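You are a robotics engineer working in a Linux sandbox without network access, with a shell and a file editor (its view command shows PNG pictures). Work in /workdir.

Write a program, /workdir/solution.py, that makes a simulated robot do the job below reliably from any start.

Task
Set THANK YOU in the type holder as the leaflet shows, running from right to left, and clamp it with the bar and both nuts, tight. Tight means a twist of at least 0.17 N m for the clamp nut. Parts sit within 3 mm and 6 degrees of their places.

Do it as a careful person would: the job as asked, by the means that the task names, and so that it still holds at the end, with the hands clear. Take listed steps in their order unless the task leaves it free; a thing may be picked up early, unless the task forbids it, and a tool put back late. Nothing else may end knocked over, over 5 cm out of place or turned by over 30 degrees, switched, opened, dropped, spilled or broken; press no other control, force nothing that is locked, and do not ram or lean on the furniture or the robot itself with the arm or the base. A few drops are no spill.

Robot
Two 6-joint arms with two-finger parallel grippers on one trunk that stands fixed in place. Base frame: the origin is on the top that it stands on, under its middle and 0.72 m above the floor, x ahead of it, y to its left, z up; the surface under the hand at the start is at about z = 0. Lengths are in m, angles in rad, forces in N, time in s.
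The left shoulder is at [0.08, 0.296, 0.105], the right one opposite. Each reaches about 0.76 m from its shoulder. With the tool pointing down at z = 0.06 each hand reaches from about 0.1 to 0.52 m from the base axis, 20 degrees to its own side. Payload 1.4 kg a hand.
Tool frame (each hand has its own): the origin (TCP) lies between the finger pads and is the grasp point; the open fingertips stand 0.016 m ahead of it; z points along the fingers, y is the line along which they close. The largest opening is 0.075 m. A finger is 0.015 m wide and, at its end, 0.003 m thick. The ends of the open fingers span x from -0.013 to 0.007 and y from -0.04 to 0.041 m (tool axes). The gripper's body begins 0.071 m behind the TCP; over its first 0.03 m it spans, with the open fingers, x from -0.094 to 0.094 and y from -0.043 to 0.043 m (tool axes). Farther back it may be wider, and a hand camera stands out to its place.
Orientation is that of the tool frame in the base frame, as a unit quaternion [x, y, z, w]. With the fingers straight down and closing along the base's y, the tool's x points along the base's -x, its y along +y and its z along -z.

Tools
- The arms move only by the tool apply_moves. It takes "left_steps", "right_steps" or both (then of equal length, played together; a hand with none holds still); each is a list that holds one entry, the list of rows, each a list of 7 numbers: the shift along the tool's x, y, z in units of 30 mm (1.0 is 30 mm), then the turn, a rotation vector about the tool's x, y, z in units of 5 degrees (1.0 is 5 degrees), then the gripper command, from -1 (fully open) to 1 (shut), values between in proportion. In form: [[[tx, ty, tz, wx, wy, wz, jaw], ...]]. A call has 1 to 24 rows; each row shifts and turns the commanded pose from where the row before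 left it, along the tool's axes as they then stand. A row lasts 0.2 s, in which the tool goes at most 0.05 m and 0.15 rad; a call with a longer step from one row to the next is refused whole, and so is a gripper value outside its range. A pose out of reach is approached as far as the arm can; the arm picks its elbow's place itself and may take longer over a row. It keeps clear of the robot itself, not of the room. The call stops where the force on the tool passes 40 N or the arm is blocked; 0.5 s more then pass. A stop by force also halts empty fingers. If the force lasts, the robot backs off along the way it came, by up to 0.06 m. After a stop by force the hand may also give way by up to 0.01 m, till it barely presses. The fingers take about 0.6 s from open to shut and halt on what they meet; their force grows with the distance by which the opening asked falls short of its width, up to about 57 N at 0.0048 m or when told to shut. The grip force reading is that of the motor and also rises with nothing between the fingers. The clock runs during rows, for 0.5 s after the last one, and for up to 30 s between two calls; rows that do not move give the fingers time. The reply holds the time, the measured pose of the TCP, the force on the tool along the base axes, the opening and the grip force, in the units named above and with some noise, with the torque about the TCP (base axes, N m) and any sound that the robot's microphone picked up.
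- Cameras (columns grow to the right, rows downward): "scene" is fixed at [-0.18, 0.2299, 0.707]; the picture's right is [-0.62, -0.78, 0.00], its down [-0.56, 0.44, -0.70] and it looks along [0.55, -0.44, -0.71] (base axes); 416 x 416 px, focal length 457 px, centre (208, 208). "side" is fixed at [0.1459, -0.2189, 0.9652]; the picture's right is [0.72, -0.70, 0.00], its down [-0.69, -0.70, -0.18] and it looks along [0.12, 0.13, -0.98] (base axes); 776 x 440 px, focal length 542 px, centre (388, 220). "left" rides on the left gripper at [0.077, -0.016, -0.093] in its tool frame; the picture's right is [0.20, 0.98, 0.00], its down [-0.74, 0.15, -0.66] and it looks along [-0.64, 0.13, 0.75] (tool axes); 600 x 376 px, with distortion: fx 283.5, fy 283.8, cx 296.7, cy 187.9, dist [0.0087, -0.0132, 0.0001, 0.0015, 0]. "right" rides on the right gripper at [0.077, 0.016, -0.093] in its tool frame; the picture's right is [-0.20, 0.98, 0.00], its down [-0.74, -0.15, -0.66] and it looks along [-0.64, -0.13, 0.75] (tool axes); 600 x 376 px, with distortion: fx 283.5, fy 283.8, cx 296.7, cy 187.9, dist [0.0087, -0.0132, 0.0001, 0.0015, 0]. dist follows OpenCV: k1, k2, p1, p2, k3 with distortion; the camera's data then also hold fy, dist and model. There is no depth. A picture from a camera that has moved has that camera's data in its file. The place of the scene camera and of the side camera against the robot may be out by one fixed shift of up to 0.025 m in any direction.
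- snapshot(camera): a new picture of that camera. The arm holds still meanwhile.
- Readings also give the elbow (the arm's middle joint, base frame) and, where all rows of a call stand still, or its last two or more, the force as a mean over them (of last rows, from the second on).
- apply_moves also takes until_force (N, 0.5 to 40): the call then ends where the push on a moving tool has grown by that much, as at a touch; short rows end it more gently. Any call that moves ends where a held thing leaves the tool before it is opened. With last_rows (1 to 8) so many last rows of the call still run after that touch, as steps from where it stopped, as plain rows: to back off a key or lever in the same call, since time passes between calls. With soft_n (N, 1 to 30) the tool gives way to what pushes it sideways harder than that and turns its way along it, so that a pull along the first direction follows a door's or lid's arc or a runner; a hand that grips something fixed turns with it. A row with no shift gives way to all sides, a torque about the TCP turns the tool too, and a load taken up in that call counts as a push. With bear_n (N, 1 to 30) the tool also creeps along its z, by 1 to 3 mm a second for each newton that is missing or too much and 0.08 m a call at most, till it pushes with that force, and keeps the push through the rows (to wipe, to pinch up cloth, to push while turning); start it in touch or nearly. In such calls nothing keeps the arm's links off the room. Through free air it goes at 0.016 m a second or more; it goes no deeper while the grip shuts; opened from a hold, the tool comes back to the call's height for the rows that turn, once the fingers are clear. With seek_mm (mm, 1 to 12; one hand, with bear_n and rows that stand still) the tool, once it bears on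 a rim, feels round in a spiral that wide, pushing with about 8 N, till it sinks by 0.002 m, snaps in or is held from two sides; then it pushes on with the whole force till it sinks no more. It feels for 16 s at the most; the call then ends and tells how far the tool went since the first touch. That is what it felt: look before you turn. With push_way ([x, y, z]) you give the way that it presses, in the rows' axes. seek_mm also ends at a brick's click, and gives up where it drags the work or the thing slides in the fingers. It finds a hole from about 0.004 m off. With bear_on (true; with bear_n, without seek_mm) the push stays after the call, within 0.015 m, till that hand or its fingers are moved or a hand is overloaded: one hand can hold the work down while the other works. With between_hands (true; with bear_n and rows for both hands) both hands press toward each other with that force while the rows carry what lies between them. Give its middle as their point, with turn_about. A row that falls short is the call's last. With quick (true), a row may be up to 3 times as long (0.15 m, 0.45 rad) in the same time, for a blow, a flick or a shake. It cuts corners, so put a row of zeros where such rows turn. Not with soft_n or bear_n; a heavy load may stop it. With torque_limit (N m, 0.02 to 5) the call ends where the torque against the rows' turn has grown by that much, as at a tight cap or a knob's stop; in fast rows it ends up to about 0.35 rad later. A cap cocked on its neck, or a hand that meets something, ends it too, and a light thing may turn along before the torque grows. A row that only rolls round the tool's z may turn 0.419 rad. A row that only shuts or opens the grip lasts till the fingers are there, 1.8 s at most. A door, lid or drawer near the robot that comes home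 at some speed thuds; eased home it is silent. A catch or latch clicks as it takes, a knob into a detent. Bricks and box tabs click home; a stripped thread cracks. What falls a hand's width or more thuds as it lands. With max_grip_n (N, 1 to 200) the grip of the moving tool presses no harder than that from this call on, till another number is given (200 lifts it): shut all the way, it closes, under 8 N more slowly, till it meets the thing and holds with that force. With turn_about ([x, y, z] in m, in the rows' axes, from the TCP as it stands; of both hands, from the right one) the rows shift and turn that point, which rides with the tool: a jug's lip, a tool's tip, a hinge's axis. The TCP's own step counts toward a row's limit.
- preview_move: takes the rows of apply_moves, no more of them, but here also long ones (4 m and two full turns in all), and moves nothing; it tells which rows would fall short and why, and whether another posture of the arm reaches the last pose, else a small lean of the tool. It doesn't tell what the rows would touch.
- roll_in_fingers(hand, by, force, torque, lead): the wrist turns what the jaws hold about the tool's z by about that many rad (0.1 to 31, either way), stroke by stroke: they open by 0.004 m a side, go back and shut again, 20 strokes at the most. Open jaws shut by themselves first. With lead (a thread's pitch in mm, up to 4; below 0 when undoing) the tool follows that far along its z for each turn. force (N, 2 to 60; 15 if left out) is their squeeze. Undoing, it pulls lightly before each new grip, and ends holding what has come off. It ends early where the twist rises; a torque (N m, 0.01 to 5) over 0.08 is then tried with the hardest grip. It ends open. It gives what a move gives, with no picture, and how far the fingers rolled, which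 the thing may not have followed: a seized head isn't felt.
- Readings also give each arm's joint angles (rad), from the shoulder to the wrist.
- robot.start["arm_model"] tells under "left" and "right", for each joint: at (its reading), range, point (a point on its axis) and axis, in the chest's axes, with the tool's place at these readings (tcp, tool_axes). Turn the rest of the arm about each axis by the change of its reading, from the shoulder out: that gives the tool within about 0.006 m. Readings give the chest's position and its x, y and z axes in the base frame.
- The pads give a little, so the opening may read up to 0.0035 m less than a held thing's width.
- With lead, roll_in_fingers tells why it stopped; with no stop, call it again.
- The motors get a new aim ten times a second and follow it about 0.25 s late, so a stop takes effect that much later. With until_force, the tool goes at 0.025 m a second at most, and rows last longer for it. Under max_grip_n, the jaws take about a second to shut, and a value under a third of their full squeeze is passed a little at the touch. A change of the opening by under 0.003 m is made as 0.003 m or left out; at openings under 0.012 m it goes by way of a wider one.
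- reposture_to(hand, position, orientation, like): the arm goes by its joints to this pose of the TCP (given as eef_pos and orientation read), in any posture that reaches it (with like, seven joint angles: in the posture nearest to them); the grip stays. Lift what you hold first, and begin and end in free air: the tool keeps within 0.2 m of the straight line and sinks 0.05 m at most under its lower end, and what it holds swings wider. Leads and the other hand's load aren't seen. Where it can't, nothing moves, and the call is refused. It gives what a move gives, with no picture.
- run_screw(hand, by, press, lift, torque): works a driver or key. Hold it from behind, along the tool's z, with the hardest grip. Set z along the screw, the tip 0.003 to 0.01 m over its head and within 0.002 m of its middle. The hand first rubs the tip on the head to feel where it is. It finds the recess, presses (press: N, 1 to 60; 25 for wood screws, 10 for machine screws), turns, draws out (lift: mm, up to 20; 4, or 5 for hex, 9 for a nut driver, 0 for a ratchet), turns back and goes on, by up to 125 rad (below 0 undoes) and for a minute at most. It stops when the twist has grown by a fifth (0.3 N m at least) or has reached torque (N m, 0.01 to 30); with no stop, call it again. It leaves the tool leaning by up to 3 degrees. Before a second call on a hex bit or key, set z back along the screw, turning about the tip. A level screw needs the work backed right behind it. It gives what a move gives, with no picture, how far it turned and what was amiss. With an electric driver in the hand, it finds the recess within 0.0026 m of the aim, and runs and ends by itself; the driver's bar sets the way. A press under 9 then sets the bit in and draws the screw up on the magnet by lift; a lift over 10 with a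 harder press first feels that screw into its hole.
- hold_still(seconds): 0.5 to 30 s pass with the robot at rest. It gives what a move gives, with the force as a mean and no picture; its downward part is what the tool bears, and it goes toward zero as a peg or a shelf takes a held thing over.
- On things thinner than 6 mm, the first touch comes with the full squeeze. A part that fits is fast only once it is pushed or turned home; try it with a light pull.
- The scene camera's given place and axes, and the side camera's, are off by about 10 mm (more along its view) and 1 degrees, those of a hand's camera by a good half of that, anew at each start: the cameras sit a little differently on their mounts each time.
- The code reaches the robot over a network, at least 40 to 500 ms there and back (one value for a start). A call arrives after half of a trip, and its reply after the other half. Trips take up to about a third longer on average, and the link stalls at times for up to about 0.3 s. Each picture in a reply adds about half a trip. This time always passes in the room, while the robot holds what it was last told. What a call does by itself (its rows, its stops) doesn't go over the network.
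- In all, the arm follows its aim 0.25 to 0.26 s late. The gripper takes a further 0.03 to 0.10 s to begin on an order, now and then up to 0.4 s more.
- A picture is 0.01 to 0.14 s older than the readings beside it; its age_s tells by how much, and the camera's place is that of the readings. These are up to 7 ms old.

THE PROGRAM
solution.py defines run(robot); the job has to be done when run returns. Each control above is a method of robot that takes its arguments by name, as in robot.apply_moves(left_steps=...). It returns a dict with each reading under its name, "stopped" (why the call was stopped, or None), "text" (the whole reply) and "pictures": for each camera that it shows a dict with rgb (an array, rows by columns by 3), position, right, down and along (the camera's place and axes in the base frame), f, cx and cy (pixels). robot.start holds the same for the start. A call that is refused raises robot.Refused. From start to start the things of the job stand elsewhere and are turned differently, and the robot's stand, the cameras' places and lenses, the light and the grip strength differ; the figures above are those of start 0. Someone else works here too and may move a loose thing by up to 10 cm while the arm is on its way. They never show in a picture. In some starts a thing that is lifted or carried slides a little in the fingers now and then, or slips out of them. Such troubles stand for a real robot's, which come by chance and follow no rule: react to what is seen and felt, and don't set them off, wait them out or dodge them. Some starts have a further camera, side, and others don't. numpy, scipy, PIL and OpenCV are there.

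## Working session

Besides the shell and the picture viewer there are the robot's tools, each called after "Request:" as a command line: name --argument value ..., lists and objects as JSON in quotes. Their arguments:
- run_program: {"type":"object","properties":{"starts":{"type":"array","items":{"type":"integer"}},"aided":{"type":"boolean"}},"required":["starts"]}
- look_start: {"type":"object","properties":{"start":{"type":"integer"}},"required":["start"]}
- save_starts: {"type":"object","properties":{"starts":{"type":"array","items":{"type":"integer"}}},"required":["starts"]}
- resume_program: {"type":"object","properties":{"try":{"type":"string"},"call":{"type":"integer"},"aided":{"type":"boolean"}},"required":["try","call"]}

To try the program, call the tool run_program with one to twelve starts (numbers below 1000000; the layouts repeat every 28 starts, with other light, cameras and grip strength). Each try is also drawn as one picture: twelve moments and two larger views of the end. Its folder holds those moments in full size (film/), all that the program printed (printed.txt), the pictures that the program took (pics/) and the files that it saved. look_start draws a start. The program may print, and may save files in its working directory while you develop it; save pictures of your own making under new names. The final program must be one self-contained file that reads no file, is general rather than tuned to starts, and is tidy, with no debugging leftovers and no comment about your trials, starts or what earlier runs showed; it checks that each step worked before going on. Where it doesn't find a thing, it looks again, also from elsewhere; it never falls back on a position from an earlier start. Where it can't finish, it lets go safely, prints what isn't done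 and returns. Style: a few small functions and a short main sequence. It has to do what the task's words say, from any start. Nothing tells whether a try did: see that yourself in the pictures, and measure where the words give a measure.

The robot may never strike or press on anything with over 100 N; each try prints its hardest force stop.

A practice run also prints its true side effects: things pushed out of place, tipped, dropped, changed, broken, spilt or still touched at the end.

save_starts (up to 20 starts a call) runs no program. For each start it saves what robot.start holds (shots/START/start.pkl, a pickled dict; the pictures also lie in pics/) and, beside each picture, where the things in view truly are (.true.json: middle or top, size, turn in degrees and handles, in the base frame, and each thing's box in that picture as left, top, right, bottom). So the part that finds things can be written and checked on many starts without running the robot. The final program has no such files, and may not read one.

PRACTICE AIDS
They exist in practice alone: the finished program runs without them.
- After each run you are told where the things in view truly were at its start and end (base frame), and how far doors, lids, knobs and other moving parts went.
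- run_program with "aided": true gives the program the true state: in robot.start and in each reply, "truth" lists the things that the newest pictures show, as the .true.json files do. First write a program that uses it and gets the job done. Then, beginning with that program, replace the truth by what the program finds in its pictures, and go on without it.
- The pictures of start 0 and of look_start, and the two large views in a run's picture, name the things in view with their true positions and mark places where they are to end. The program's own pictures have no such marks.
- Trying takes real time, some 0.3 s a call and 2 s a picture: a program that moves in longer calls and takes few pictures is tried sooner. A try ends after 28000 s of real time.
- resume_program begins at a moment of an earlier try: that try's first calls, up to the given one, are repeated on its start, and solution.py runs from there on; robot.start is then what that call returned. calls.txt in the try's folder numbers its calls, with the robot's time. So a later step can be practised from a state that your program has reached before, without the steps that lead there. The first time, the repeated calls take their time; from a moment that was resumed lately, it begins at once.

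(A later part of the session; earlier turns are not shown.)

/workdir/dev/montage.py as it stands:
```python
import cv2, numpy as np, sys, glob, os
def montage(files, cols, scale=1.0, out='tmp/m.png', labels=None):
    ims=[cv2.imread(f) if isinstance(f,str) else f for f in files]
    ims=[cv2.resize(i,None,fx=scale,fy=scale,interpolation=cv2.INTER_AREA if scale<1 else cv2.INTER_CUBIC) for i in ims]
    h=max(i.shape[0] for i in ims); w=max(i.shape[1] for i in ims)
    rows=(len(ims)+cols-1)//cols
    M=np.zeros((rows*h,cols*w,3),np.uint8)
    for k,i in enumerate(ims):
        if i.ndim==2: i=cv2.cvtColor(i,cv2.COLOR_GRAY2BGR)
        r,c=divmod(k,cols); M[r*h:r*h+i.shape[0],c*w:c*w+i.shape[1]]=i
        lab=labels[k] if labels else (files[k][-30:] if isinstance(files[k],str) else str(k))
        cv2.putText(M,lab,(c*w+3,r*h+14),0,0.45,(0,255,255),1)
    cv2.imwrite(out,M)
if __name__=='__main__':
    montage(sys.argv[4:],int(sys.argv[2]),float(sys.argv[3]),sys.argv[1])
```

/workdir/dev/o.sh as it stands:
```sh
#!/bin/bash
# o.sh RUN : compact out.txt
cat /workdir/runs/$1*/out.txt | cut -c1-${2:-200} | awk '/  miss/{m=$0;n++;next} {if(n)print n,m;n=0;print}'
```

```bash
cd /workdir; cat src/f_grips.py src/g_bench.py
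```

```text
# ---------------------------------------------------------------- grips and their planning

PINCH = .012 * EZ
PAD = MM * grid([-3.5, -.5, 2.5, 5.5], [0], [9, 12, 15])
SLACK = 5 * MM
HOVER = .028


def skin(solid, step):
    """Points on a solid's corners and on the lines between them."""
    return np.vstack([solid.corners, along(list(itertools.combinations(solid.corners, 2)), step)[:, 0]])


def thinned(points, step):
    return points[np.unique((points / step).round(), axis=0, return_index=True)[1]]


FINGER_SKIN = np.vstack([thinned(skin(Solid(part), step), step) for part, step in zip(FINGER, (.004, .011, .016))])
BODY_SKIN = np.vstack([thinned(skin(solid, .016), .016 + .02 * i) for i, solid in enumerate([PALM, *WRIST])])
HAND_SKIN = np.vstack([*both_fingers(FINGER_SKIN, 0), BODY_SKIN])
HAND_DOUBT = .025 * np.linalg.norm(HAND_SKIN - PINCH, axis=1, keepdims=True) * EZ
HAND_SIDE = np.repeat([.5, -.5, 0], [len(FINGER_SKIN), len(FINGER_SKIN), len(BODY_SKIN)])[:, None] * EY


def hand_points(tools, widths):
    return carry(tools, HAND_SKIN + HAND_SIDE * np.reshape(widths, (-1, 1, 1)))


def clear_of(solids, tools, width):
    points = carry(tools, np.vstack(both_fingers(FINGER_SKIN[FINGER_SKIN[:, 2] > -.02], width)))
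    return np.min([solid.distance(points).min(1) for solid in solids], 0)


class Relief:
    """The heights of solids on a millimetre grid, widened by several margins."""

    SIZE, MARGINS = 1200, (1, 2, 4, 7)

    def __init__(self, solids):
        heights = np.zeros((self.SIZE, self.SIZE), np.float32)
        for solid in solids:
            i, j = np.mgrid[tuple(map(slice, self.cells(solid.corners.min(0)), np.add(self.cells(solid.corners.max(0)), 1)))]
            points = np.dstack([i - self.SIZE / 2, j - self.SIZE / 2, 0 * i]) * MM
            roof = solid.normals[:, 2] > 1e-3
            points[..., 2] = ((points @ solid.normals[roof].T + solid.offsets[roof]) / -solid.normals[roof, 2]).min(-1)
            heights[i, j] = np.maximum(heights[i, j], points[..., 2] * (solid.distance(points) < .3 * MM))
        self.layers = np.dstack([cv2.dilate(heights, cv2.getStructuringElement(cv2.MORPH_ELLIPSE, (2 * m + 1, 2 * m + 1)))
                                 for m in self.MARGINS])

    def cells(self, points):
        return tuple(np.clip(np.round(points[..., k] / MM).astype(int) + self.SIZE // 2, 0, self.SIZE - 1) for k in (0, 1))

    def headroom(self, points):
        """For each margin, how far a set of points stays above the solids."""
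        return (points[..., 2:] - self.layers[self.cells(points)]).min(-2)


def pinches(shape, seats, width, pitches, offsets, heights):
    """Grips in a shape's frame: tool poses, widths and the cost of a poor hold.

    The fingers close along the y axis of a seat, at offsets along its x axis. They go as far down
    its z axis as the shape allows, and stay some heights above that.
    """
    local = frame(place=np.outer(offsets, EX) * MM)[:, None] @ down(0., np.array(pitches) * DEG) @ frame(place=-PINCH)
    tools = (seats[:, None] @ local.reshape(-1, 4, 4)).reshape(-1, 4, 4)
    ups = np.repeat(seats[:, :3, 2], len(tools) // len(seats), 0) * MM

    def free(tools):
        return np.minimum(*[clear_of(shape.solids, tools, width + 2 * slack) for slack in (1.2 * MM, SLACK)]) > 1.1 * MM

    for _ in range(8):
        tools = shifted(tools, .5 * ups * ~free(tools)[:, None])
    tools = np.concatenate([shifted(tools, height * ups) for height in heights])
    cover = np.any([solid.distance(carry(tools, PAD)) < .3 * MM for solid in shape.solids], 0).mean(1)
    good = (cover > .3) & free(tools)
    return tools[good], np.full(good.sum(), width), 3 * (1 - cover[good]) ** 2


def seats(yaws, place, roll=0):
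    """Seats for grips at a place in millimetres, rolled about the shape's x axis."""
    return frame(roll * DEG * EX, np.array(place) * MM) @ frame(np.outer(yaws, EZ) * DEG)


@functools.cache
def grips_of(shape):
    if shape is NUT:
        kinds = [(seats(range(0, 360, 15), (0, 0, 6)), 2 * NUT_RADIUS, range(-70, 71, 10), (-2, 0, 2), (0, 1, 2, 3))]
    elif shape is BAR:
        pitches, offsets = range(-40, 41, 10), (0, -20, 20, -40, 40)
        kinds = [(seats((0, 180), (0, 0, 9.6)), .006, pitches, offsets, (0, 1.4))]
        for roll in (22, 30, 38, 46):
            width = .015 * np.cos(roll * DEG) + .012 * np.sin(roll * DEG)
            kinds += [(seats((0, 180), (0, -4.5 * side, 6), roll * side), width, pitches, offsets, (-1, 0, 1)) for side in (1, -1)]
    else:
        around, top = range(0, 360, 8), 20 if shape is SPACER else 23
        kinds = [(seats((0, 180), (0, 2.5, 14.8)), .018, range(0, 360, 6), np.linspace(-4.4, 4.4, 9), (0, 1.7)),
                 (seats((90, 270), (0, 2.5, 6.5)), shape.width, around, (-2.5, 0, 2.5), (0, 5, 9.5)),
                 (seats((0, 180), (0, 2.5, top / 2), 90), top * MM, around, (-3.5, -2, 0, 2, 3.5), (0,))]
    return [np.concatenate(column) for column in zip(*[pinches(shape, *kind) for kind in kinds])]


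def fit_for_work(shape, tools, margin, beside):
    """Which grips let a part be put into its final place, perhaps beside another type."""
    square = np.abs(tools[:, 1, 1]) > .98
    if shape is NUT:
        return (tools[:, 2, 2] < -.99) & (np.linalg.norm(tools[:, :2, 3], axis=1) < .004 - margin) & (tools[:, 2, 3] < .0215 - margin)
    if shape is BAR:
        return square & (tools[:, 2, 2] < -.85) & (np.abs(tools[:, 0, 3] + PINCH[2] * tools[:, 0, 2]) < .03)
    neighbour, rim = box((shape.width / 2, .03), (-.0095, .0145), (0, .023)), box((-.2, .2), (-.1, .1), (0, .0102))
    return square & (tools[:, 2, 2] < -.72) & (clear_of([rim, neighbour][:1 + beside], tools, .018) > margin)


def effort(arm, tools, widths, relief):
    """How awkward it is to bring the open hand to poses; infinite where it can't be done."""
    cost = np.full(len(tools), np.inf)
    able = np.flatnonzero(tools[:, 2, 2] < -.5)
    headroom = relief.headroom(hand_points(tools[able], widths[able] + 2 * SLACK) - HAND_DOUBT)
    able, headroom = able[headroom[:, 0] > 0], headroom[headroom[:, 0] > 0]
    if len(able):
        room = arm.solve(np.stack([tools[able], lifted(tools[able], HOVER)]))[1].min(0)
        tight = np.clip(1 - headroom / .003, 0, 1) @ [1, 1.5, .8, .7] + 3 * np.maximum(0, 1 - room / .2)
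        cost[able] = np.where(room > .04, tight + 2 * np.linalg.norm(tools[able, :2, 2], axis=1), np.inf)
    return cost


class Stop:
    """A way to set a part down in between: the pose it comes to rest in and those it may be released in."""

    def __init__(self, shape, turn, place):
        upright = turn[2, 2] > .99
        count, angles = {NUT: (6, (20, 40)), BAR: (2, (15, 30))}.get(shape, (4, (13,) * int(upright)))
        leans = np.vstack([0 * EX, *[angle * DEG * heading(np.arange(count) * 2 * np.pi / count) for angle in angles]])
        self.pose, self.releases = grounded(shape, turn, place), grounded(shape, turn @ frame(leans), place)
        self.penalties, self.rest = np.linalg.norm(leans, axis=1) / max(angles, default=1) * 1.5 / DEG, 0 if upright else 5

    def efforts(self, arm, tools, widths, relief):
        return np.array([effort(arm, pose @ tools, widths, relief) for pose in self.releases]) + self.penalties[:, None]


def weigh_stops(arm, shape, stops, relief, final):
    """The cost of getting a part to its place from each grip, by way of as many stops as it takes."""
    tools, widths, holds = grips_of(shape)
    efforts, onward = [stop.efforts(arm, tools, widths, relief) for stop in stops], final
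    for _ in range(3):
        for stop, costs in zip(stops, efforts):
            stop.rest = 4 + (costs[0] + holds + onward).min()
        onward = np.min([final] + [costs.min(0) + stop.rest for stop, costs in zip(stops, efforts)], 0)
    return onward


# ---------------------------------------------------------------- what lies on the table

FIXED = [HOLDER, *RESTS, *STUDS]
TABLE = grid(np.arange(-.32, .33, .03), np.arange(-.23, .22, .03), [.015])


def apart(a, b):
    return np.linalg.norm((np.asarray(a) - b)[..., :2], axis=-1)


class Bench:
    """The arm and what it knows of the parts: those still loose, those in place and the one in the hand."""

    def __init__(self, arm):
        self.arm, self.loose, self.placed, self.surveys = arm, [], [], 0
        self.held = self.grip = None

    def solids(self, but=None):
        return FIXED + [solid for part in self.loose + self.placed if part is not but for solid in part.solids]

    def relief(self, but=None):
        return Relief([MAT, *self.solids(but), *self.arm.walls])

    def survey(self, views=()):
        """Look over the whole table, each time from other places and a little farther out."""
        arm, scale = self.arm, [1 + .09 * (self.surveys % 3)] * 2 + [1]
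        targets = grid(np.linspace(-.27, .27, 7), np.linspace(-.17, .17, 5), [.015]) * scale
        views = [*views, *take_views(arm, choose_views(arm, targets, TABLE * scale, .21, 22 - len(views), views))]
        self.surveys += 1
        arm.walls[0] = find_leaflet(views)
        if all(part.shape is not BAR for part in self.placed):
            self.loose = [part for part in self.loose if part.shape is not BAR] + [find_bar(views, FIXED, arm.walls)]
        self.scan(views, np.zeros(3), 1)
        self.loose.sort(key=lambda part: -part.pose[2, 2])

    def scan(self, views, middle, radius):
        """Recognise anew the small parts that lie about a place."""
        known = [part for part in self.loose if part.shape is not BAR and apart(part.middle, middle) < radius]
        tried = [part.middle for part in known if self.examine(part.middle, views, part)]
        for _ in range(2):
            places = suspects(views, self.solids(), self.arm.walls)
            for place in places[apart(places, middle) < radius][:25]:
                if all(apart(place, other) > .008 for other in tried) and all(apart(place, part.middle) > .016 for part in self.loose):
                    tried.append(place)
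                    self.examine(place, views)

    def examine(self, place, views, former=None):
        """Note the part that the views show at a place, if any, instead of a former one."""
        solids = self.solids(former)
        views = nearest_views(views, place, solids)
        if len(views) < 2:
            return False
        part = recognise(place, views, solids + [MAT])
        self.loose = [other for other in self.loose if other is not former]
        found = part.score > 22 and part.support > .51 and all(solid.distance(part.middle) > 0 for solid in solids[1:])
        if found or former: print('examine', found, former and former.shape.name, part.shape.name, part.middle * 1000, round(np.arccos(min(1, part.pose[2, 2])) / DEG), round(part.score), round(part.support, 2), len(views))  #DEV
        self.loose += [part] * bool(found)
        return found

    def inspect(self, part):
        """Look at a loose part's place from several sides and note what is there now."""
        arm, long = self.arm, part.shape is BAR
        targets = carry(part.pose, part.shape.middle + np.outer([-.09, 0, .09] if long else [0], EX))
        cells = (targets[:, None] + grid([-.02, 0, .02], [-.02, 0, .02], [0])).reshape(-1, 3)
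        views = take_views(arm, choose_views(arm, targets, cells, .17, 4 if long else 3))
        if not long:
            self.scan(views, part.middle, .06)
        elif views:
            self.loose.remove(part)
            bar = fit_bar(part.pose @ frame(place=BAR.middle), views, self.solids())
            print('inspect bar', gap(bar.pose, part.pose) * np.repeat([1000, 57.3], 3), round(bar.score), round(bar.support, 2))  #DEV
            self.loose += [bar] * bool(bar.support > .45)

    def candidates(self, shape):
        kinds = [shape] if shape in (NUT, BAR) else [shape, UNREAD]
        return [part for kind in kinds for part in self.loose if part.shape is kind]

    def find(self, shape):
        """A loose part of a shape, or else a type that can't be read as it lies, just seen from close by."""
        for search_again in (False, True, True, True):
            if search_again:
                self.survey()
            for part in self.candidates(shape):
                if part in self.loose:
                    self.inspect(part)
                for found in self.candidates(shape):
                    if apart(found.middle, part.middle) < .03:
                        return found
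        raise Trouble(f'the {shape.name} is not found')

    def sight(self, part, view):
        """Correct a part's pose by a close view."""
        turns = nudge(np.tile(part.pose, (7, 1, 1)), np.outer(np.arange(-3, 4) * 6 * DEG * (part.shape is not NUT), np.eye(6)[5]))
        poses = search(part.shape, turns, grid(*[np.arange(-8, 9) * MM] * 2, [0]), [view], 2)
        found = refine(part.shape, np.vstack([poses, part.pose[None]]), [view], self.solids(part), LEVEL if view.support > .5 else LOOSE)[0]
        print('sight', part.shape.name, gap(found.pose, part.pose) * np.repeat([1000, 57.3], 3), round(found.score), round(found.support, 2), round(view.support, 2))  #DEV
        if found.support < .45:
            raise Trouble(f'the {part.shape.name} is not where it was')
        part.pose = found.pose

    def free_places(self, part):
        """Places on the mat with room around them, the best first; for the bar, its rests."""
        if part.shape is BAR:
            return [np.array([0, .12, .018])]
        places = grid(np.arange(-.24, .241, .01), np.arange(-.06, .15, .01), [MAT_Z])
        room = np.min([solid.distance(places + .006 * EZ) for solid in self.solids(part)], 0)
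        costs = .05 * apart(places, [0, 0, 0]) - np.minimum(room, .045)
        return places[distinct(frame(place=places / 15), costs, 3)]

    def release(self, pose):
        """Note that the held part has left the hand, about at a pose."""
        part, self.held = self.held, None
        part.pose = pose
        self.loose.insert(0, part)
        return part

    def accept(self, part):
        self.loose.remove(part)
        self.placed.append(part)
```

```bash
cd /workdir; cat src/h_hands.py src/i_job.py
```

```text
# ---------------------------------------------------------------- picking and placing

ROUGHLY, CLOSELY = MM * np.array([[2.5, 2.5, 3, 30, 30, 30], [1.2, 1.2, 1, 25, 25, 25]])
FIRM = np.array([1, .5, .5, 20, 10, 20]) * MM
SLID = np.array([3, .5, 2, 30, 150, 30]) * MM


def check_hold(bench):
    """Look at the held part and correct the tool's pose on it, allowing for a slide in the fingers."""
    arm, shape, pose = bench.arm, bench.held.shape, inv(bench.grip)
    view = copy.copy(look(arm))
    view.pose = view.mount
    slides = np.zeros((35, 6))
    slides[:, [0, 4]] = grid(np.arange(-3, 4) * .002, [0, -.12, .12, -.3, .3])
    firm = refine(shape, pose[None], [view], [], FIRM * (1 if shape is BAR else [1, 1, 1, 1, 4, 1]), (3, 2))[0]
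    slid = refine(shape, nudge(np.tile(pose, (35, 1, 1)), slides), [view], [], SLID, (5, 3, 2))[0]
    found = slid if slid.score > 1.15 * firm.score + 1 else firm
    print('hold', shape.name, gap(found.pose, pose) * np.repeat([1000, 57.3], 3), round(firm.score), round(slid.score), round(found.support, 2), arm.width)  #DEV
    if arm.width < 2 * MM or found.support < .35:
        raise Trouble(f'the {shape.name} is not in the hand')
    bench.grip = inv(found.pose)


def grasp(bench, part, grips, widths):
    """Pick a part up by the first of some grips that the arm gets to."""
    arm = bench.arm
    arm.opening = widths[0] + 2 * SLACK
    chosen = approach(arm, part.pose @ grips, HOVER)
    arm.opening = widths[chosen] + 2 * SLACK
    for height, leeway in ((.012, ROUGHLY), (0, CLOSELY)):
        bench.sight(part, look(arm))
        arm.reach(lifted(part.pose @ grips[chosen], height), leeway)
    arm.grip(0)
    bench.loose.remove(part)
    bench.held, bench.grip = part, inv(part.pose) @ arm.tool
    arm.follow(shifted(arm.tool, HOVER * EZ))
    check_hold(bench)


def carry_over(bench, poses, height):
    """Bring the held part to a height over the first of some poses that the arm gets to; gives its index."""
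    return approach(bench.arm, poses @ bench.grip, height, [carry(inv(bench.grip), bench.held.shape.corners)])


def let_go(bench, pose, slack=4 * MM):
    """Open the fingers a little and draw them off the part, which is left at a pose."""
    bench.arm.grip(bench.arm.width + 2 * slack)
    part = bench.release(pose)
    bench.arm.follow(lifted(bench.arm.tool, HOVER))
    return part


def stops_at(part, place):
    rests = part.shape.rests[:1 if part.pose[2, 2] > .7 or part.shape is BAR else 4]
    yaws = {BAR: (0, 180), NUT: range(0, 360, 60)}.get(part.shape, range(0, 360, 30))
    return [Stop(part.shape, frame(yaw * DEG * EZ) @ rest, place) for rest in rests for yaw in yaws]


def set_down(bench, stops):
    """Put the held part down at the best of some stops."""
    arm, relief = bench.arm, bench.relief()
    costs = np.concatenate([stop.efforts(arm, bench.grip[None], np.array([arm.width]), relief)[:, 0] + stop.rest for stop in stops])
    releases = np.concatenate([stop.releases for stop in stops])
    rests = np.array([stop.pose for stop in stops for _ in stop.releases])
    best = distinct(releases, costs, 8)
    best = best[carry_over(bench, releases[best], .02)]
    print('set_down', costs[best], releases[best][:3, 3] * 1000, releases[best][:3, 2], (releases[best] @ bench.grip)[:3, 2])  #DEV
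    with contextlib.suppress(Trouble):
        check_hold(bench)
    arm.reach(shifted(releases[best], .005 * EZ) @ bench.grip, ROUGHLY)
    arm.follow(shifted(releases[best], -MM * EZ) @ bench.grip)
    let_go(bench, rests[best])


def finishing(bench, shape, goals, tools, widths, margin):
    """For each goal and grip, the effort of putting a part there."""
    relief, fit = Relief(bench.arm.walls), fit_for_work(shape, tools, margin, bool(bench.placed))
    costs = np.full((len(goals), len(tools)), np.inf)
    costs[:, fit] = [effort(bench.arm, goal @ tools[fit], widths[fit], relief) for goal in goals]
    return costs


def plan(bench, part, goals, directly=True):
    """For each grip of a loose part, the cost of getting it to one of the goals; and the stops to use on the way."""
    arm, relief, stops = bench.arm, bench.relief(part), []
    tools, widths, holds = grips_of(part.shape)
    taking = effort(arm, part.pose @ tools, widths, relief) + holds
    final = finishing(bench, part.shape, goals, tools, widths, 1.5 * MM).min(0)
    costs = taking + final
    for place in bench.free_places(part):
        if costs.min() < (14 if stops else 5 * directly):
            break
        stops += stops_at(part, place)
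        costs = taking + weigh_stops(arm, part.shape, stops, relief, final)
    print('plan', part.shape.name, len(stops), costs.min(), taking[costs.argmin()], 'tool z', (part.pose @ tools[costs.argmin()])[:3, 2], tools[costs.argmin()][:3, 3] * 1000)  #DEV
    return costs, stops


def fetch(bench, shape, goals):
    """Get a part into the hand so that it can be put at one of the goals, regripping as needed; gives that goal."""
    for _ in range(7):
        part = bench.find(shape)
        tools, widths, _ = grips_of(part.shape)
        costs, stops = plan(bench, part, goals, part.shape is shape)
        best = distinct(tools, costs, 12)
        if not best:
            raise Trouble(f'there is no way to grip the {shape.name}')
        grasp(bench, part, tools[best], widths[best])
        costs = finishing(bench, part.shape, goals, bench.grip[None], np.array([bench.arm.width]), 0)[:, 0]
        if part.shape is shape and np.isfinite(costs).any():
            return goals[costs.argmin()]
        set_down(bench, stops or stops_at(part, bench.free_places(part)[0]))
    raise Trouble(f'the {shape.name} could not be gripped well')


def rise(arm):
    with contextlib.suppress(Trouble):
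        arm.swing(raised(arm, arm.joints), free=False, pace=.4)


def recover(bench):
    """After a mishap, put down what is in the hand, or note where it was lost, and get the hand clear."""
    arm, part = bench.arm, bench.held
    if part and arm.width > 2 * MM:
        rise(arm)
        with contextlib.suppress(Trouble):
            set_down(bench, [stop for place in bench.free_places(part) for stop in stops_at(part, place)])
    if arm.opening == 0:
        arm.grip(max(arm.width, .02) + 2 * SLACK)
    if bench.held:
        pose = arm.tool @ inv(bench.grip)
        bench.release(grounded(part.shape, pose, np.r_[pose[:2, 3], ground(pose[:3, 3])]))
    rise(arm)


def attempt(step, bench, *arguments):
    """Do a step, starting it anew after a mishap."""
    for tries_left in range(4, -1, -1):
        try:
            return step(bench, *arguments)
        except Trouble as trouble:
            print(f'{step.__name__}: {trouble}')
            recover(bench)
            if not tries_left:
                raise


# ---------------------------------------------------------------- the job

ROW = [SPACER, *map(LETTERS.get, 'THANK'), SPACER, *map(LETTERS.get, 'YOU'), SPACER]
ROW_X = SLOT_X[1] - np.cumsum([shape.width for shape in ROW]) + [shape.width / 2 for shape in ROW]
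SEATED_Z = HOLDER_Z + .004
TWIST = .26


def seat_type(bench, index):
    """Tip a type into the slot foot first, square it on the wall, and push it up to its neighbour."""
    arm, x = bench.arm, ROW_X[index]
    goal = fetch(bench, ROW[index], frame(place=[[x, np.mean(SLOT_Y), SLOT_Z]]))

    def pose(along_slot, off_wall, over_rim, tilt=0):
        foot = np.array([x, SLOT_Y[0], HOLDER_Z]) + MM * np.array([along_slot, off_wall, over_rim])
        return frame(tilt * DEG * EX, foot) @ frame(place=.0115 * EY)

    carry_over(bench, pose(-6, 3, 3, 12)[None], .015)
    check_hold(bench)
    arm.reach(pose(-6, 3, 3, 12) @ bench.grip, CLOSELY)
    check_hold(bench)
    side = -6
    if index == len(ROW) - 1:
        arm.follow(pose(2, 3, 3, 12) @ bench.grip)
        side = 1
    for step in ((side, 3, -3.5, 12), (side, -2, -3.5, 12), (side, -1.5, -4), (side, -.5, -8), (3, 0, -8), (0, 0, -9.5)):
        arm.follow(pose(*step) @ bench.grip)
        print(' step', step, gap(arm.tool, pose(*step) @ bench.grip) * np.repeat([1000, 57.3], 3), arm.reading('ft_force'))  #DEV
    part = let_go(bench, goal)
    bench.sight(part, look(arm))
    if np.any(np.abs(gap(part.pose, shifted(goal, -MM * EX))) > [.003, .002, .002, .09, .09, .09]):
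        raise Trouble(f'the {part.shape.name} does not sit in the slot')
    bench.accept(part)


def peck(bench, entry, leeway, depth):
    """Hover over the pose at which a hole meets its stud, then sink on the shoulder alone, which keeps the aim.

    Gives the pose that the held part gets to.
    """
    arm = bench.arm
    arm.follow(shifted(entry, .007 * EZ) @ bench.grip)
    check_hold(bench)
    tool = entry @ bench.grip
    posture = arm.postures(tool)
    upward = np.eye(6)[1] / arm.slopes(posture)[1, 2]
    arm.reach(arm.tool_at(posture + .004 * upward), leeway, 8)
    arm.swing(arm.posture + (tool[2, 3] - depth - arm.tool[2, 3]) * upward, free=False, pace=.1)
    check_hold(bench)
    print('peck', gap(arm.tool @ inv(bench.grip), entry) * np.repeat([1000, 57.3], 3))  #DEV
    return arm.tool @ inv(bench.grip)


def dithers(count):
    """Small shifts on a widening spiral, for tries after the first ones."""
    turns = np.maximum(0, np.arange(count) - 2)
    return .5 * MM * np.sqrt(turns)[:, None] * heading(2.4 * turns)


def lay_bar(bench):
    """Lower the bar over both studs."""
    goal = fetch(bench, BAR, frame(np.outer([0, np.pi], EZ), [0, STUD_Y, HOLDER_Z]))
    entry = shifted(goal, (STUD_Z - HOLDER_Z) * EZ)
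    carry_over(bench, entry[None], .018)
    for shift in dithers(14):
        pose = peck(bench, shifted(entry, shift), MM * np.array([.8, .8, 2.5, 20, 10, 7]), .007)
        if carry(pose, np.outer(STUD_X, EX))[:, 2].max() < STUD_Z - .003:
            break
    else:
        raise Trouble('the bar does not go over the studs')
    bench.arm.follow(shifted(goal, -MM * EZ) @ bench.grip)
    let_go(bench, goal, 3 * MM)
    bar = bench.find(BAR)
    if np.abs(carry(bar.pose, BAR.corners) - carry(goal, BAR.corners)).max() > 2.5 * MM:
        raise Trouble('the bar does not lie on the holder')
    bar.pose = goal
    bench.accept(bar)


def nut_height(arm, x):
    """How high the nut on a stud is."""
    seeds = frame(place=grid([x], [STUD_Y], np.arange(SEATED_Z, STUD_Z, MM)))
    nut = refine(NUT, seeds, [look(arm)], [], [.0003, .0003, .002, .01, .01, .1])[0]
    print('nut', nut.pose[:3, 3] * 1000, round(nut.support, 2))  #DEV
    if nut.support < .45:
        raise Trouble('the nut is not on its stud')
    return nut.pose[2, 3]


def ring(arm, x, height):
    """The postures, in clockwise order, in which the fingers hold a nut on a stud."""
    joints, room = arm.solve(shifted(down(np.arange(0, 360, 7.5) * DEG), [x, STUD_Y, height + .018]))
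    joints = joints[room > .15]
    return joints[np.argsort(joints[:, 5])]


def wind_to(arm, postures, index):
    """Turn the open hand about a nut to one of its postures."""
    now = np.abs(postures[:, 5] - arm.joints[5]).argmin()
    arm.swing(*postures[np.linspace(now, index, abs(now - index) + 1).astype(int)])


def spin(arm, x, height):
    """Turn a nut through one stroke with a grip so light that it slips once the nut is seated."""
    arm.reach(arm.tool_at(ring(arm, x, height)[0]), CLOSELY)
    arm.grip(0, 10)
    with contextlib.suppress(Trouble):
        arm.swing(*ring(arm, x, max(SEATED_Z, height - .6 * MM))[1:], free=False)
    arm.grip(2 * NUT_RADIUS + 2 * SLACK)


def tighten(arm, x):
    """Turn a seated nut with the full grip; gives the twist beyond what the same turn takes with open fingers."""
    postures = ring(arm, x, SEATED_Z)
    first = np.abs(postures[:, 5] + 20 * DEG).argmin()

    def twists(limits):
        for posture, limit in zip(postures[first + 1:], limits):
            arm.swing(posture, free=False, pace=.3)
            yield arm.reading('wrist_torque')[2]
            print(' twist', arm.reading('wrist_torque'), limit, arm.reading('ft_force'), [k for k in arm.reply if 'sound' in k])  #DEV
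            if arm.reading('wrist_torque')[2] > limit:
                return

    wind_to(arm, postures, first)
    idle = np.array(list(twists([np.inf] * 7)))
    wind_to(arm, postures, first)
    look(arm)
    arm.reach(arm.tool_at(postures[first]), CLOSELY)
    arm.grip(0)
    twist = max(loaded - empty for loaded, empty in zip(twists(idle + TWIST), idle))
    arm.grip(2 * NUT_RADIUS + 2 * SLACK)
    return twist


def put_nut(bench, x):
    """Set a nut on a stud."""
    goal = fetch(bench, NUT, frame(np.outer(np.arange(0, 360, 30) * DEG, EZ), [x, STUD_Y, STUD_Z]))
    carry_over(bench, goal[None], .015)
    for shift in dithers(10):
        if peck(bench, shifted(goal, shift), MM * np.array([.7, .7, 2.5, 25, 25, 100]), .005)[2, 3] < STUD_Z - MM:
            break
    else:
        raise Trouble('the nut does not go on its stud')
    bench.arm.grip(2 * NUT_RADIUS + 2 * SLACK)
    nut = bench.release(goal)
    nut_height(bench.arm, x)
    bench.accept(nut)


def clamp(bench, x):
    """Put a nut on a stud, unless one is there, run it down and tighten it."""
    arm = bench.arm
    nut = next((part for part in bench.placed if part.shape is NUT and apart(part.middle, [x, STUD_Y, 0]) < .01), None)
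    if nut:
        arm.opening = 2 * NUT_RADIUS + 2 * SLACK
        approach(arm, arm.tool_at(ring(arm, x, STUD_Z)), HOVER)
    else:
        put_nut(bench, x)
    height = nut_height(arm, x)
    for _ in range(18):
        wind_to(arm, ring(arm, x, height + MM), 0)
        height = nut_height(arm, x)
        spin(arm, x, height)
        if height < SEATED_Z + .4 * MM and tighten(arm, x) > .8 * TWIST:
            return rise(arm)
    raise Trouble('the nut does not get tight')


def run(robot):
    steps = [(f'the {shape.name} at place {index + 1} from the right', seat_type, index) for index, shape in enumerate(ROW)]
    steps += [('the bar', lay_bar), ('the right nut', clamp, STUD_X[0]), ('the left nut', clamp, STUD_X[1])]
    try:
        arm, views = prepare(robot)
        bench = Bench(arm)
        bench.survey(views)
        while steps:
            checkpoint(bench, 14 - len(steps))  #DEV
            attempt(steps[0][1], bench, *steps[0][2:])
            steps.pop(0)
        print('THANK YOU is set and clamped.')
    except Trouble as trouble:
        print(f'Stopped, as {trouble}. Not done: {", ".join(step[0] for step in steps)}.')
```

```bash
cd /workdir; dev/o.sh 031_start31 170 | grep -v '^\[[0-9]*\] examine' | head -150
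```

```text
[15] [0.79 0.79 0.79 0.79 0.79 0.79 0.79]
[64] CHECKPOINT 0 call 64 t 108.6
[73] plan spacer 0 0.3705150002652839 0.3705150002652839 tool z [-0. -0. -1.] [ 1.1  2.5 28.5]
[77] sight spacer [-0.09  0.02 -0.15 -0.21 -0.53 -1.78] 26 0.73 0.67
1 [78]   miss [ 0.11  0.13  0.91  0.14 -0.1   0.07]
[79] sight spacer [ 0.45  0.15 -0.23 -0.06 -0.34  1.24] 24 0.66 0.64
3 [82]   miss [-0.13  0.4  -0.38  0.26 -0.08  0.43]
[86] hold spacer [ 0.49  0.32  0.19  0.17 -0.12  0.11] 20 20 0.78 0.017
[89] hold spacer [ 0.15  0.37  0.19 -0.19  1.85 -0.09] 20 22 0.81 0.017
5 [94]   miss [ 0.17  0.78 -1.54  0.21  0.34 -0.  ]
[96] hold spacer [-0.07 -0.01  0.14 -0.07  0.12 -0.21] 18 20 0.76 0.017
[97]  step (-6, 3, -3.5, 12) [ 1.03  0.79  1.3  -0.06 -0.14 -0.04] [ 1.1 -1.8  3.2]
[98]  step (-6, -2, -3.5, 12) [ 1.14  3.1   0.45  0.43 -0.    0.15] [6.8 3.5 1.6]
[99]  step (-6, -1.5, -4) [ 1.35  0.65 -0.17  0.27 -0.03 -0.36] [-6.4 -3.4 -2.1]
[100]  step (-6, -0.5, -8) [ 1.54  0.28  1.08  0.15 -0.04 -0.16] [-0.2 -0.6  1.4]
[101]  step (3, 0, -8) [-2.58 -0.75 -0.79  0.02  0.02  0.2 ] [-6.9 -0.9 -1.3]
[102]  step (0, 0, -9.5) [ 0.04  0.62  0.67  0.07 -0.01  0.21] [-4.7 -3.4  0. ]
[106] sight spacer [-0.54  0.12 -0.14 -0.03  0.01 -0.86] 17 0.68 0.7
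[106] CHECKPOINT 1 call 106 t 216.5
[115] plan T 12 6.246658294759128 0.7603686438043396 tool z [ 0.38  0.06 -0.92] [ 0.   13.92 19.53]
[118] sight T [ 1.16 -0.16 -0.1   0.17  0.16  0.97] 29 0.69 0.83
1 [119]   miss [ 0.11  1.95 -1.4   0.29  0.    0.18]
[120] sight T [-1.51 -0.16 -0.27  0.03 -0.07  0.01] 23 0.62 0.82
4 [124]   miss [ 0.23 -0.48 -0.18  0.06  0.2  -0.37]
[128] hold T [ 0.26 -0.49 -0.69 -0.15  2.67  0.63] 23 24 0.72 0.0122
[130] set_down 6.632335887582239 [180.  30.   8.] [0. 0. 1.] [ 0.01  0.77 -0.64]
[131] hold T [-0.36  0.23 -1.08  0.06 -4.38 -0.23] 17 21 0.68 0.0122
5 [136]   miss [-0.06  0.52  1.16  0.28  0.12 -0.03]
[150] plan T 0 0.19394887255683824 0.19394887255683824 tool z [-0.   -0.01 -1.  ] [-2.2  2.5 28.5]
[154] sight T [ 0.1  -0.28 -0.14 -0.32  0.25  0.09] 45 0.74 0.8
2 [156]   miss [-0.01 -1.1   1.07  0.4  -0.15 -0.17]
[157] sight T [ 0.04  0.11 -0.12  0.02 -0.   -0.34] 45 0.74 0.77
2 [159]   miss [-0.5   0.09 -0.83 -0.01  0.06 -0.12]
[163] hold T [ 0.35  0.26  0.07  0.04 -0.26  0.14] 37 38 0.73 0.017
[167] hold T [ 0.03 -0.27  0.2   0.8   1.25  0.32] 38 40 0.73 0.017
3 [170]   miss [-0.27  0.18 -0.85 -0.36  0.07  0.04]
[171] hold T [-0.05 -0.01  0.12  0.06  0.29  0.17] 38 38 0.75 0.017
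[172]  step (-6, 3, -3.5, 12) [-0.43  1.12  1.25 -0.19  0.26  0.29] [-1.1  1.4  2.7]
[173]  step (-6, -2, -3.5, 12) [0.26 2.5  1.98 0.44 0.07 0.08] [5.4 5.1 0.8]
[174]  step (-6, -1.5, -4) [ 0.8   0.74 -0.53  0.06  0.31 -0.03] [-4.6 -4.3 -2.1]
[175]  step (-6, -0.5, -8) [ 2.28  1.23  1.63  0.09 -0.1  -0.02] [ 1.  -0.7  2.8]
[176]  step (3, 0, -8) [-2.52 -0.05 -1.77 -0.22  0.38  0.35] [-2.4  0.9  2.5]
[177]  step (0, 0, -9.5) [0.23 0.89 0.19 0.06 0.28 0.14] [ 5.2  2.  -0.7]
[181] sight T [ 0.05 -0.01 -0.12 -0.13 -0.31  1.71] 21 0.59 0.71
[181] CHECKPOINT 2 call 181 t 361.2
[191] plan H 0 1.0432007388191236 0.6273773571836039 tool z [-0.18  0.1  -0.98] [-6.89  2.5  28.74]
[194] sight H [-0.02  0.1   0.06 -0.15  0.18 -0.5 ] 40 0.65 0.71
1 [195]   miss [-0.36  0.99  1.08 -0.22 -0.22 -0.07]
[196] sight H [ 0.11 -0.01  0.01  0.16  0.26 -0.02] 39 0.63 0.71
1 [197]   miss [-0.12  0.13  0.86  0.01  0.14  0.28]
[201] hold H [-0.09  0.01 -0.63  0.12  2.41 -0.25] 21 32 0.73 0.017
[205] hold H [-0.09  0.09 -0.2  -0.16 -1.71 -0.25] 29 32 0.69 0.017
3 [208]   miss [-0.69 -0.71 -0.49  0.15  0.1  -0.33]
[209] hold H [ 0.24  0.08 -0.32 -0.05  0.16  0.38] 30 33 0.71 0.017
[210]  step (-6, 3, -3.5, 12) [-0.14 -1.71 -0.05 -0.17  0.01 -0.54] [ 1.  -1.1  3.3]
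[211]  step (-6, -2, -3.5, 12) [-0.4   1.97  0.72  0.69  0.08 -0.18] [4.6 3.9 0.2]
[212]  step (-6, -1.5, -4) [ 1.39  0.44 -0.29  0.73 -0.03  0.01] [-5.8 -5.7 -2.3]
[213]  step (-6, -0.5, -8) [ 0.03 -0.11  0.53  0.16 -0.04  0.17] [-3.5 -4.9 -2. ]
[214]  step (3, 0, -8) [-3.56  0.13 -0.46  0.2   1.02  0.2 ] [-7.3 -1.8 -2.4]
[215]  step (0, 0, -9.5) [-0.8   0.35  1.12  0.16  0.62  0.19] [ 1.5 -0.6  4.5]
[219] sight H [-0.17  0.53  0.09  0.26 -0.23 -0.04] 43 0.75 0.66
[219] CHECKPOINT 3 call 219 t 430.9
[229] plan A 0 0.6096345641650401 0.4005776376297333 tool z [ 0.08  0.07 -0.99] [-5.65  2.5  28.43]
[232] sight A [-0.09 -0.01 -0.01  0.06  0.14 -0.15] 45 0.7 0.73
1 [233]   miss [-1.2  -0.68  0.26 -0.15  0.04  0.26]
[234] sight A [ 0.2  -0.03 -0.09 -0.14  0.11 -0.76] 44 0.69 0.71
5 [239]   miss [ 0.19 -0.17 -0.99  0.21 -0.1  -0.25]
[244] hold A [-0.25  0.13 -0.14 -1.36  2.23 -0.99] 21 33 0.8 0.0174
[246] set_down 0.29653511654762926 [170.   0.   8.] [0. 0. 1.] [ 0.15 -0.02 -0.99]
[247] hold A [ 0.01  0.08 -0.09 -0.25  0.02 -0.45] 31 32 0.78 0.0174
2 [249]   miss [ 0.22 -0.29 -0.27 -0.17 -0.02  0.13]
[262] plan A 0 0.5938081712558919 0.3847512447205851 tool z [ 0.1 -0.  -1. ] [-5.65  2.5  28.43]
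[266] sight A [ 0.18 -0.05 -0.18  0.26  0.33 -1.36] 54 0.77 0.79
2 [268]   miss [ 0.18  1.09  1.54  0.19 -0.24  0.02]
[269] sight A [ 0.01  0.06 -0.03  0.34  0.2   0.86] 55 0.77 0.78
1 [270]   miss [ 0.46  0.64 -0.5   0.12 -0.12 -0.2 ]
[274] hold A [-0.1   0.71  0.04 -0.33  0.88  0.27] 33 34 0.79 0.017
[277] hold A [ 0.18  0.49 -0.07 -0.94  0.14  0.24] 30 31 0.75 0.017
1 [278]   miss [ 0.44  0.4  -0.29 -0.17  0.12  0.04]
[279] hold A [ 0.12 -0.34 -0.06  0.39  0.2  -0.06] 34 34 0.8 0.017
[280]  step (-6, 3, -3.5, 12) [ 1.11 -0.07  1.51  0.08 -0.23 -0.08] [6.9 1.9 1. ]
[281]  step (-6, -2, -3.5, 12) [-0.02  2.05  1.12  0.76 -0.37 -0.06] [5.  3.9 1.2]
[282]  step (-6, -1.5, -4) [ 1.86  0.29 -1.59  0.24 -0.04 -0.37] [-5.5 -4.4 -2.6]
[283]  step (-6, -0.5, -8) [ 2.39  1.16  2.85  0.65 -0.16 -0.37] [-3.4 -4.1 -0.4]
[284]  step (3, 0, -8) [-2.53 -1.    0.69  0.14  0.05  0.07] [-7.2 -0.8 -1.8]
[285]  step (0, 0, -9.5) [0.81 0.06 1.38 0.14 0.05 0.1 ] [-6.3 -4.2 -2.4]
[289] sight A [-0.19  0.05 -0.08 -0.06  0.09 -1.24] 41 0.81 0.69
[289] CHECKPOINT 4 call 289 t 551.1
[299] plan N 0 1.0143368128926125 0.5985134312570927 tool z [-0.06  0.2  -0.98] [-6.89  2.5  28.74]
[302] sight N [ 0.24 -0.07  0.19  0.25 -0.1  -2.44] 33 0.59 0.65
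1 [303]   miss [ 1.42 -0.24 -1.89 -0.3  -0.24 -0.  ]
[304] sight N [-0.31 -0.07  0.22 -0.45  0.41  0.77] 36 0.61 0.64
5 [309]   miss [-0.76 -1.53 -0.7  -0.57  0.14 -0.22]
[314] hold N [ 0.59  0.17 -0.22  0.55  0.82 -0.02] 22 24 0.6 0.0174
[317] hold N [ 1.21  0.65  0.1  -0.64  0.65  0.45] 29 31 0.68 0.017
4 [321]   miss [-0.14  0.14 -0.3   0.11 -0.11  0.28]
[322] hold N [ 0.2  -0.16 -0.28 -0.14 -0.43  0.22] 30 32 0.68 0.017
[323]  step (-6, 3, -3.5, 12) [-0.    0.61  1.64 -0.    0.28 -0.12] [-2.7  0.9  3.6]
[324]  step (-6, -2, -3.5, 12) [ 0.05  3.43  1.27  0.56  0.1  -0.18] [5.  4.7 1.1]
[325]  step (-6, -1.5, -4) [ 0.05  2.57  6.39  0.97  0.05 -0.21] [-4.5 -5.4  0.3]
[326]  step (-6, -0.5, -8) [-0.82  2.05 10.32  1.03 -0.08 -0.  ] [ 3.1  0.3 10.1]
[327]  step (3, 0, -8) [-7.21  1.36 10.54  1.2   0.92  0.77] [-2.4  3.2 10.8]
[328]  step (0, 0, -9.5) [-4.22  1.54 12.04  1.26  0.93  0.53] [-0.3  0.7  9.8]
[332] sight N [ -0.3   -7.86  -0.05   0.1   -0.05 -10.79] -2 0.33 0.65
[332] seat_type: the N is not where it was
[342] plan N 0 0.1875 0.1875 tool z [ 0.  0. -1.] [-4.4  2.5 28.5]
[345] sight N [-3.12 -7.24  0.09  0.13  0.32 15.  ] 8 0.42 0.68
[345] seat_type: the N is not where it was
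[356] plan N 0 0.1875 0.1875 tool z [ 0.  0. -1.] [-4.4  2.5 28.5]
[360] sight N [-3.15 -6.98  0.08  0.19  0.39 13.92] 7 0.41 0.69
[360] seat_type: the N is not where it was
[371] plan N 0 0.1875 0.1875 tool z [ 0.  0. -1.] [-4.4  2.5 28.5]
[375] sight N [-3.16 -7.11  0.11  0.17  0.37 13.5 ] 7 0.42 0.68
[375] seat_type: the N is not where it was
[386] plan N 0 0.1875 0.1875 tool z [ 0.  0. -1.] [-4.4  2.5 28.5]
[390] sight N [-3.07 -7.47  0.09  0.12  0.28 14.12] 7 0.41 0.69
[390] seat_type: the N is not where it was
[391] Stopped, as the N is not where it was. Not done: the N at place 5 from the right, the K at place 6 from the right, the spacer at place 7 from the right, the Y at pl
```

```bash
cd /workdir; cat dev/data.py; cat dev/replay.py; ls runs/031_start31/pics | tail -5; ls runs/031_start31; sed -n '320,335p' runs/031_start31/calls.txt | cut -c1-200
```

```text
from replay import *
from main import *
from montage import montage
import truth,time
def survey(run):
    R=Replay(run);poses,mount,state,base=pickle.load(open(R.d+'/poses.pkl','rb'))
    views=[View(R.reply(n)['pictures']['right']) for n,e in enumerate(R.L) if e[0]=='snapshot']
    for v,p in zip(views,poses):v.pose=p;v.mount=mount
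    return views
def truepose(s):
    T=truth.things(s);H=[t for t in T if t['name']=='type holder'][0];W=inv(frame(H['yaw']*DEG*EZ,[*H['centre'][:2],0]))
    return [(t['name'].replace('letter ','').replace(' type','').replace('blank ','').replace('clamp ',''),W@frame(t['yaw']*DEG*EZ,t['centre']),t) for t in T if 'holder' not in t['name'] and 'board' not in t['name']]
RUNS=['011_start0','011_start2']+[f'012_start{s}' for s in (4,5,12,13,15,23,26,27)]
RUNS=sorted(RUNS+[f'027_start{s}' for s in (1,3,6,9,10,14,16)]+[f'028_start{s}' for s in (8,17,18,19,20,21,22,25,39)],key=lambda r:int(r.split('start')[1]))
BY={int(r.split('start')[1]):r for r in RUNS}
def crop(v,p,r=.03,models=(),size=400):
    u=v.project(p);k=r*v.focal[0]/np.linalg.norm(v.eye-p);sc=size/2/k
    M=np.array([[sc,0,size/2-u[0]*sc],[0,sc,size/2-u[1]*sc]]);im=cv2.warpAffine(v.rgb[...,::-1].copy(),M,(size,size),flags=cv2.INTER_CUBIC)
    im=(255*(im/255)**.7).astype(np.uint8)
    for P in models:
        if isinstance(P,Part):P=carry(P.pose,P.shape.edges[P.shape.shown(P.pose,v),0])
        for w in (v.project(P)-u)*sc+size/2: cv2.circle(im,tuple((w*16).astype(int)),14,(0,0,255),-1,cv2.LINE_AA,4)
    return im
def armof(run):
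    R=Replay(run);poses,mount,state,base=pickle.load(open(R.d+'/poses.pkl','rb'));A=Arm(R,'right',inv(base));A.state=state;A.mount=mount;return A
def tilt(p):return np.degrees(np.arccos(np.clip(p[2,2],-1,1)))
import pickle,cv2,numpy as np,sys,glob,os
sys.path.insert(0,'/workdir/dev')
def load(run):
    d=run if os.path.isdir(run) else sorted(glob.glob(f'/workdir/runs/{run}*'),key=len)[0]
    L=[]
    with open(d+'/log.pkl','rb') as f:
        while True:
            try:L.append(pickle.load(f))
            except EOFError:break
    return d,L
class Refused(Exception):pass
class End(BaseException):pass
class Replay:
    Refused=Refused
    def __init__(s,run):
        s.d,s.L=load(run);s.start=s.L[0][2];s.n=0
    def number(s,n):
        if not hasattr(s,'_no') or callable(s._no):
            ks=sorted({int(os.path.basename(f).split('_')[0]) for f in glob.glob(s.d+'/pics/*.png')})
            s._no=dict(zip([i for i,e in enumerate(s.L) if isinstance(e[2],dict) and e[2].get('pictures')],ks))
        return s._no[n]
    def reply(s,n):
        name,kw,r=s.L[n]
        if isinstance(r,dict) and r.get('pictures') and n:
            k=s.number(n)
            r=dict(r);r['pictures']={c:dict(p,rgb=cv2.imread(f'{s.d}/pics/{k:03d}_{c}.png')[...,::-1].copy()) for c,p in r['pictures'].items()}
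        return r
    def __getattr__(s,name):
        def call(**kw):
            s.n+=1
            if s.n>=len(s.L):raise End()
            if s.L[s.n][0]!=name: print('DIVERGED at',s.n,name,s.L[s.n][0]);raise End()
            r=s.reply(s.n)
            if isinstance(r,str):raise Refused(r)
            return r
        return call
def draw(view,models,scale=1,im=None,col=(0,0,255),solids=()):
    if im is None: im=cv2.resize(view.rgb[...,::-1].copy(),None,fx=scale,fy=scale,interpolation=cv2.INTER_CUBIC)
    for P in models:
        if P.ndim==3:P=P[:,0]
        P=P[view.sees(P,solids)]
        for u in (view.project(P)+.5)*scale-.5: cv2.circle(im,tuple((u*16).astype(int)),10,col,-1,cv2.LINE_AA,4)
    return im
np.set_printoptions(suppress=True,linewidth=200,precision=2)
426_right.png
430_right.json
430_right.png
435_right.json
435_right.png
calls.txt
film
film.png
log.pkl
out.txt
pics
printed.txt
solution.py
state_0.pkl
state_1.pkl
state_2.pkl
state_3.pkl
state_4.pkl
320 610.0 s apply_moves
321 611.7 s apply_moves
322 611.9 s snapshot
323 614.2 s apply_moves
324 616.1 s apply_moves
325 618.9 s apply_moves
326 620.6 s apply_moves
327 622.6 s apply_moves
328 624.4 s apply_moves
329 626.2 s apply_moves
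330 627.2 s reposture_to
331 629.3 s apply_moves
332 629.6 s snapshot
333 631.7 s apply_moves
334 632.0 s preview_move
335 635.4 s apply_moves
```

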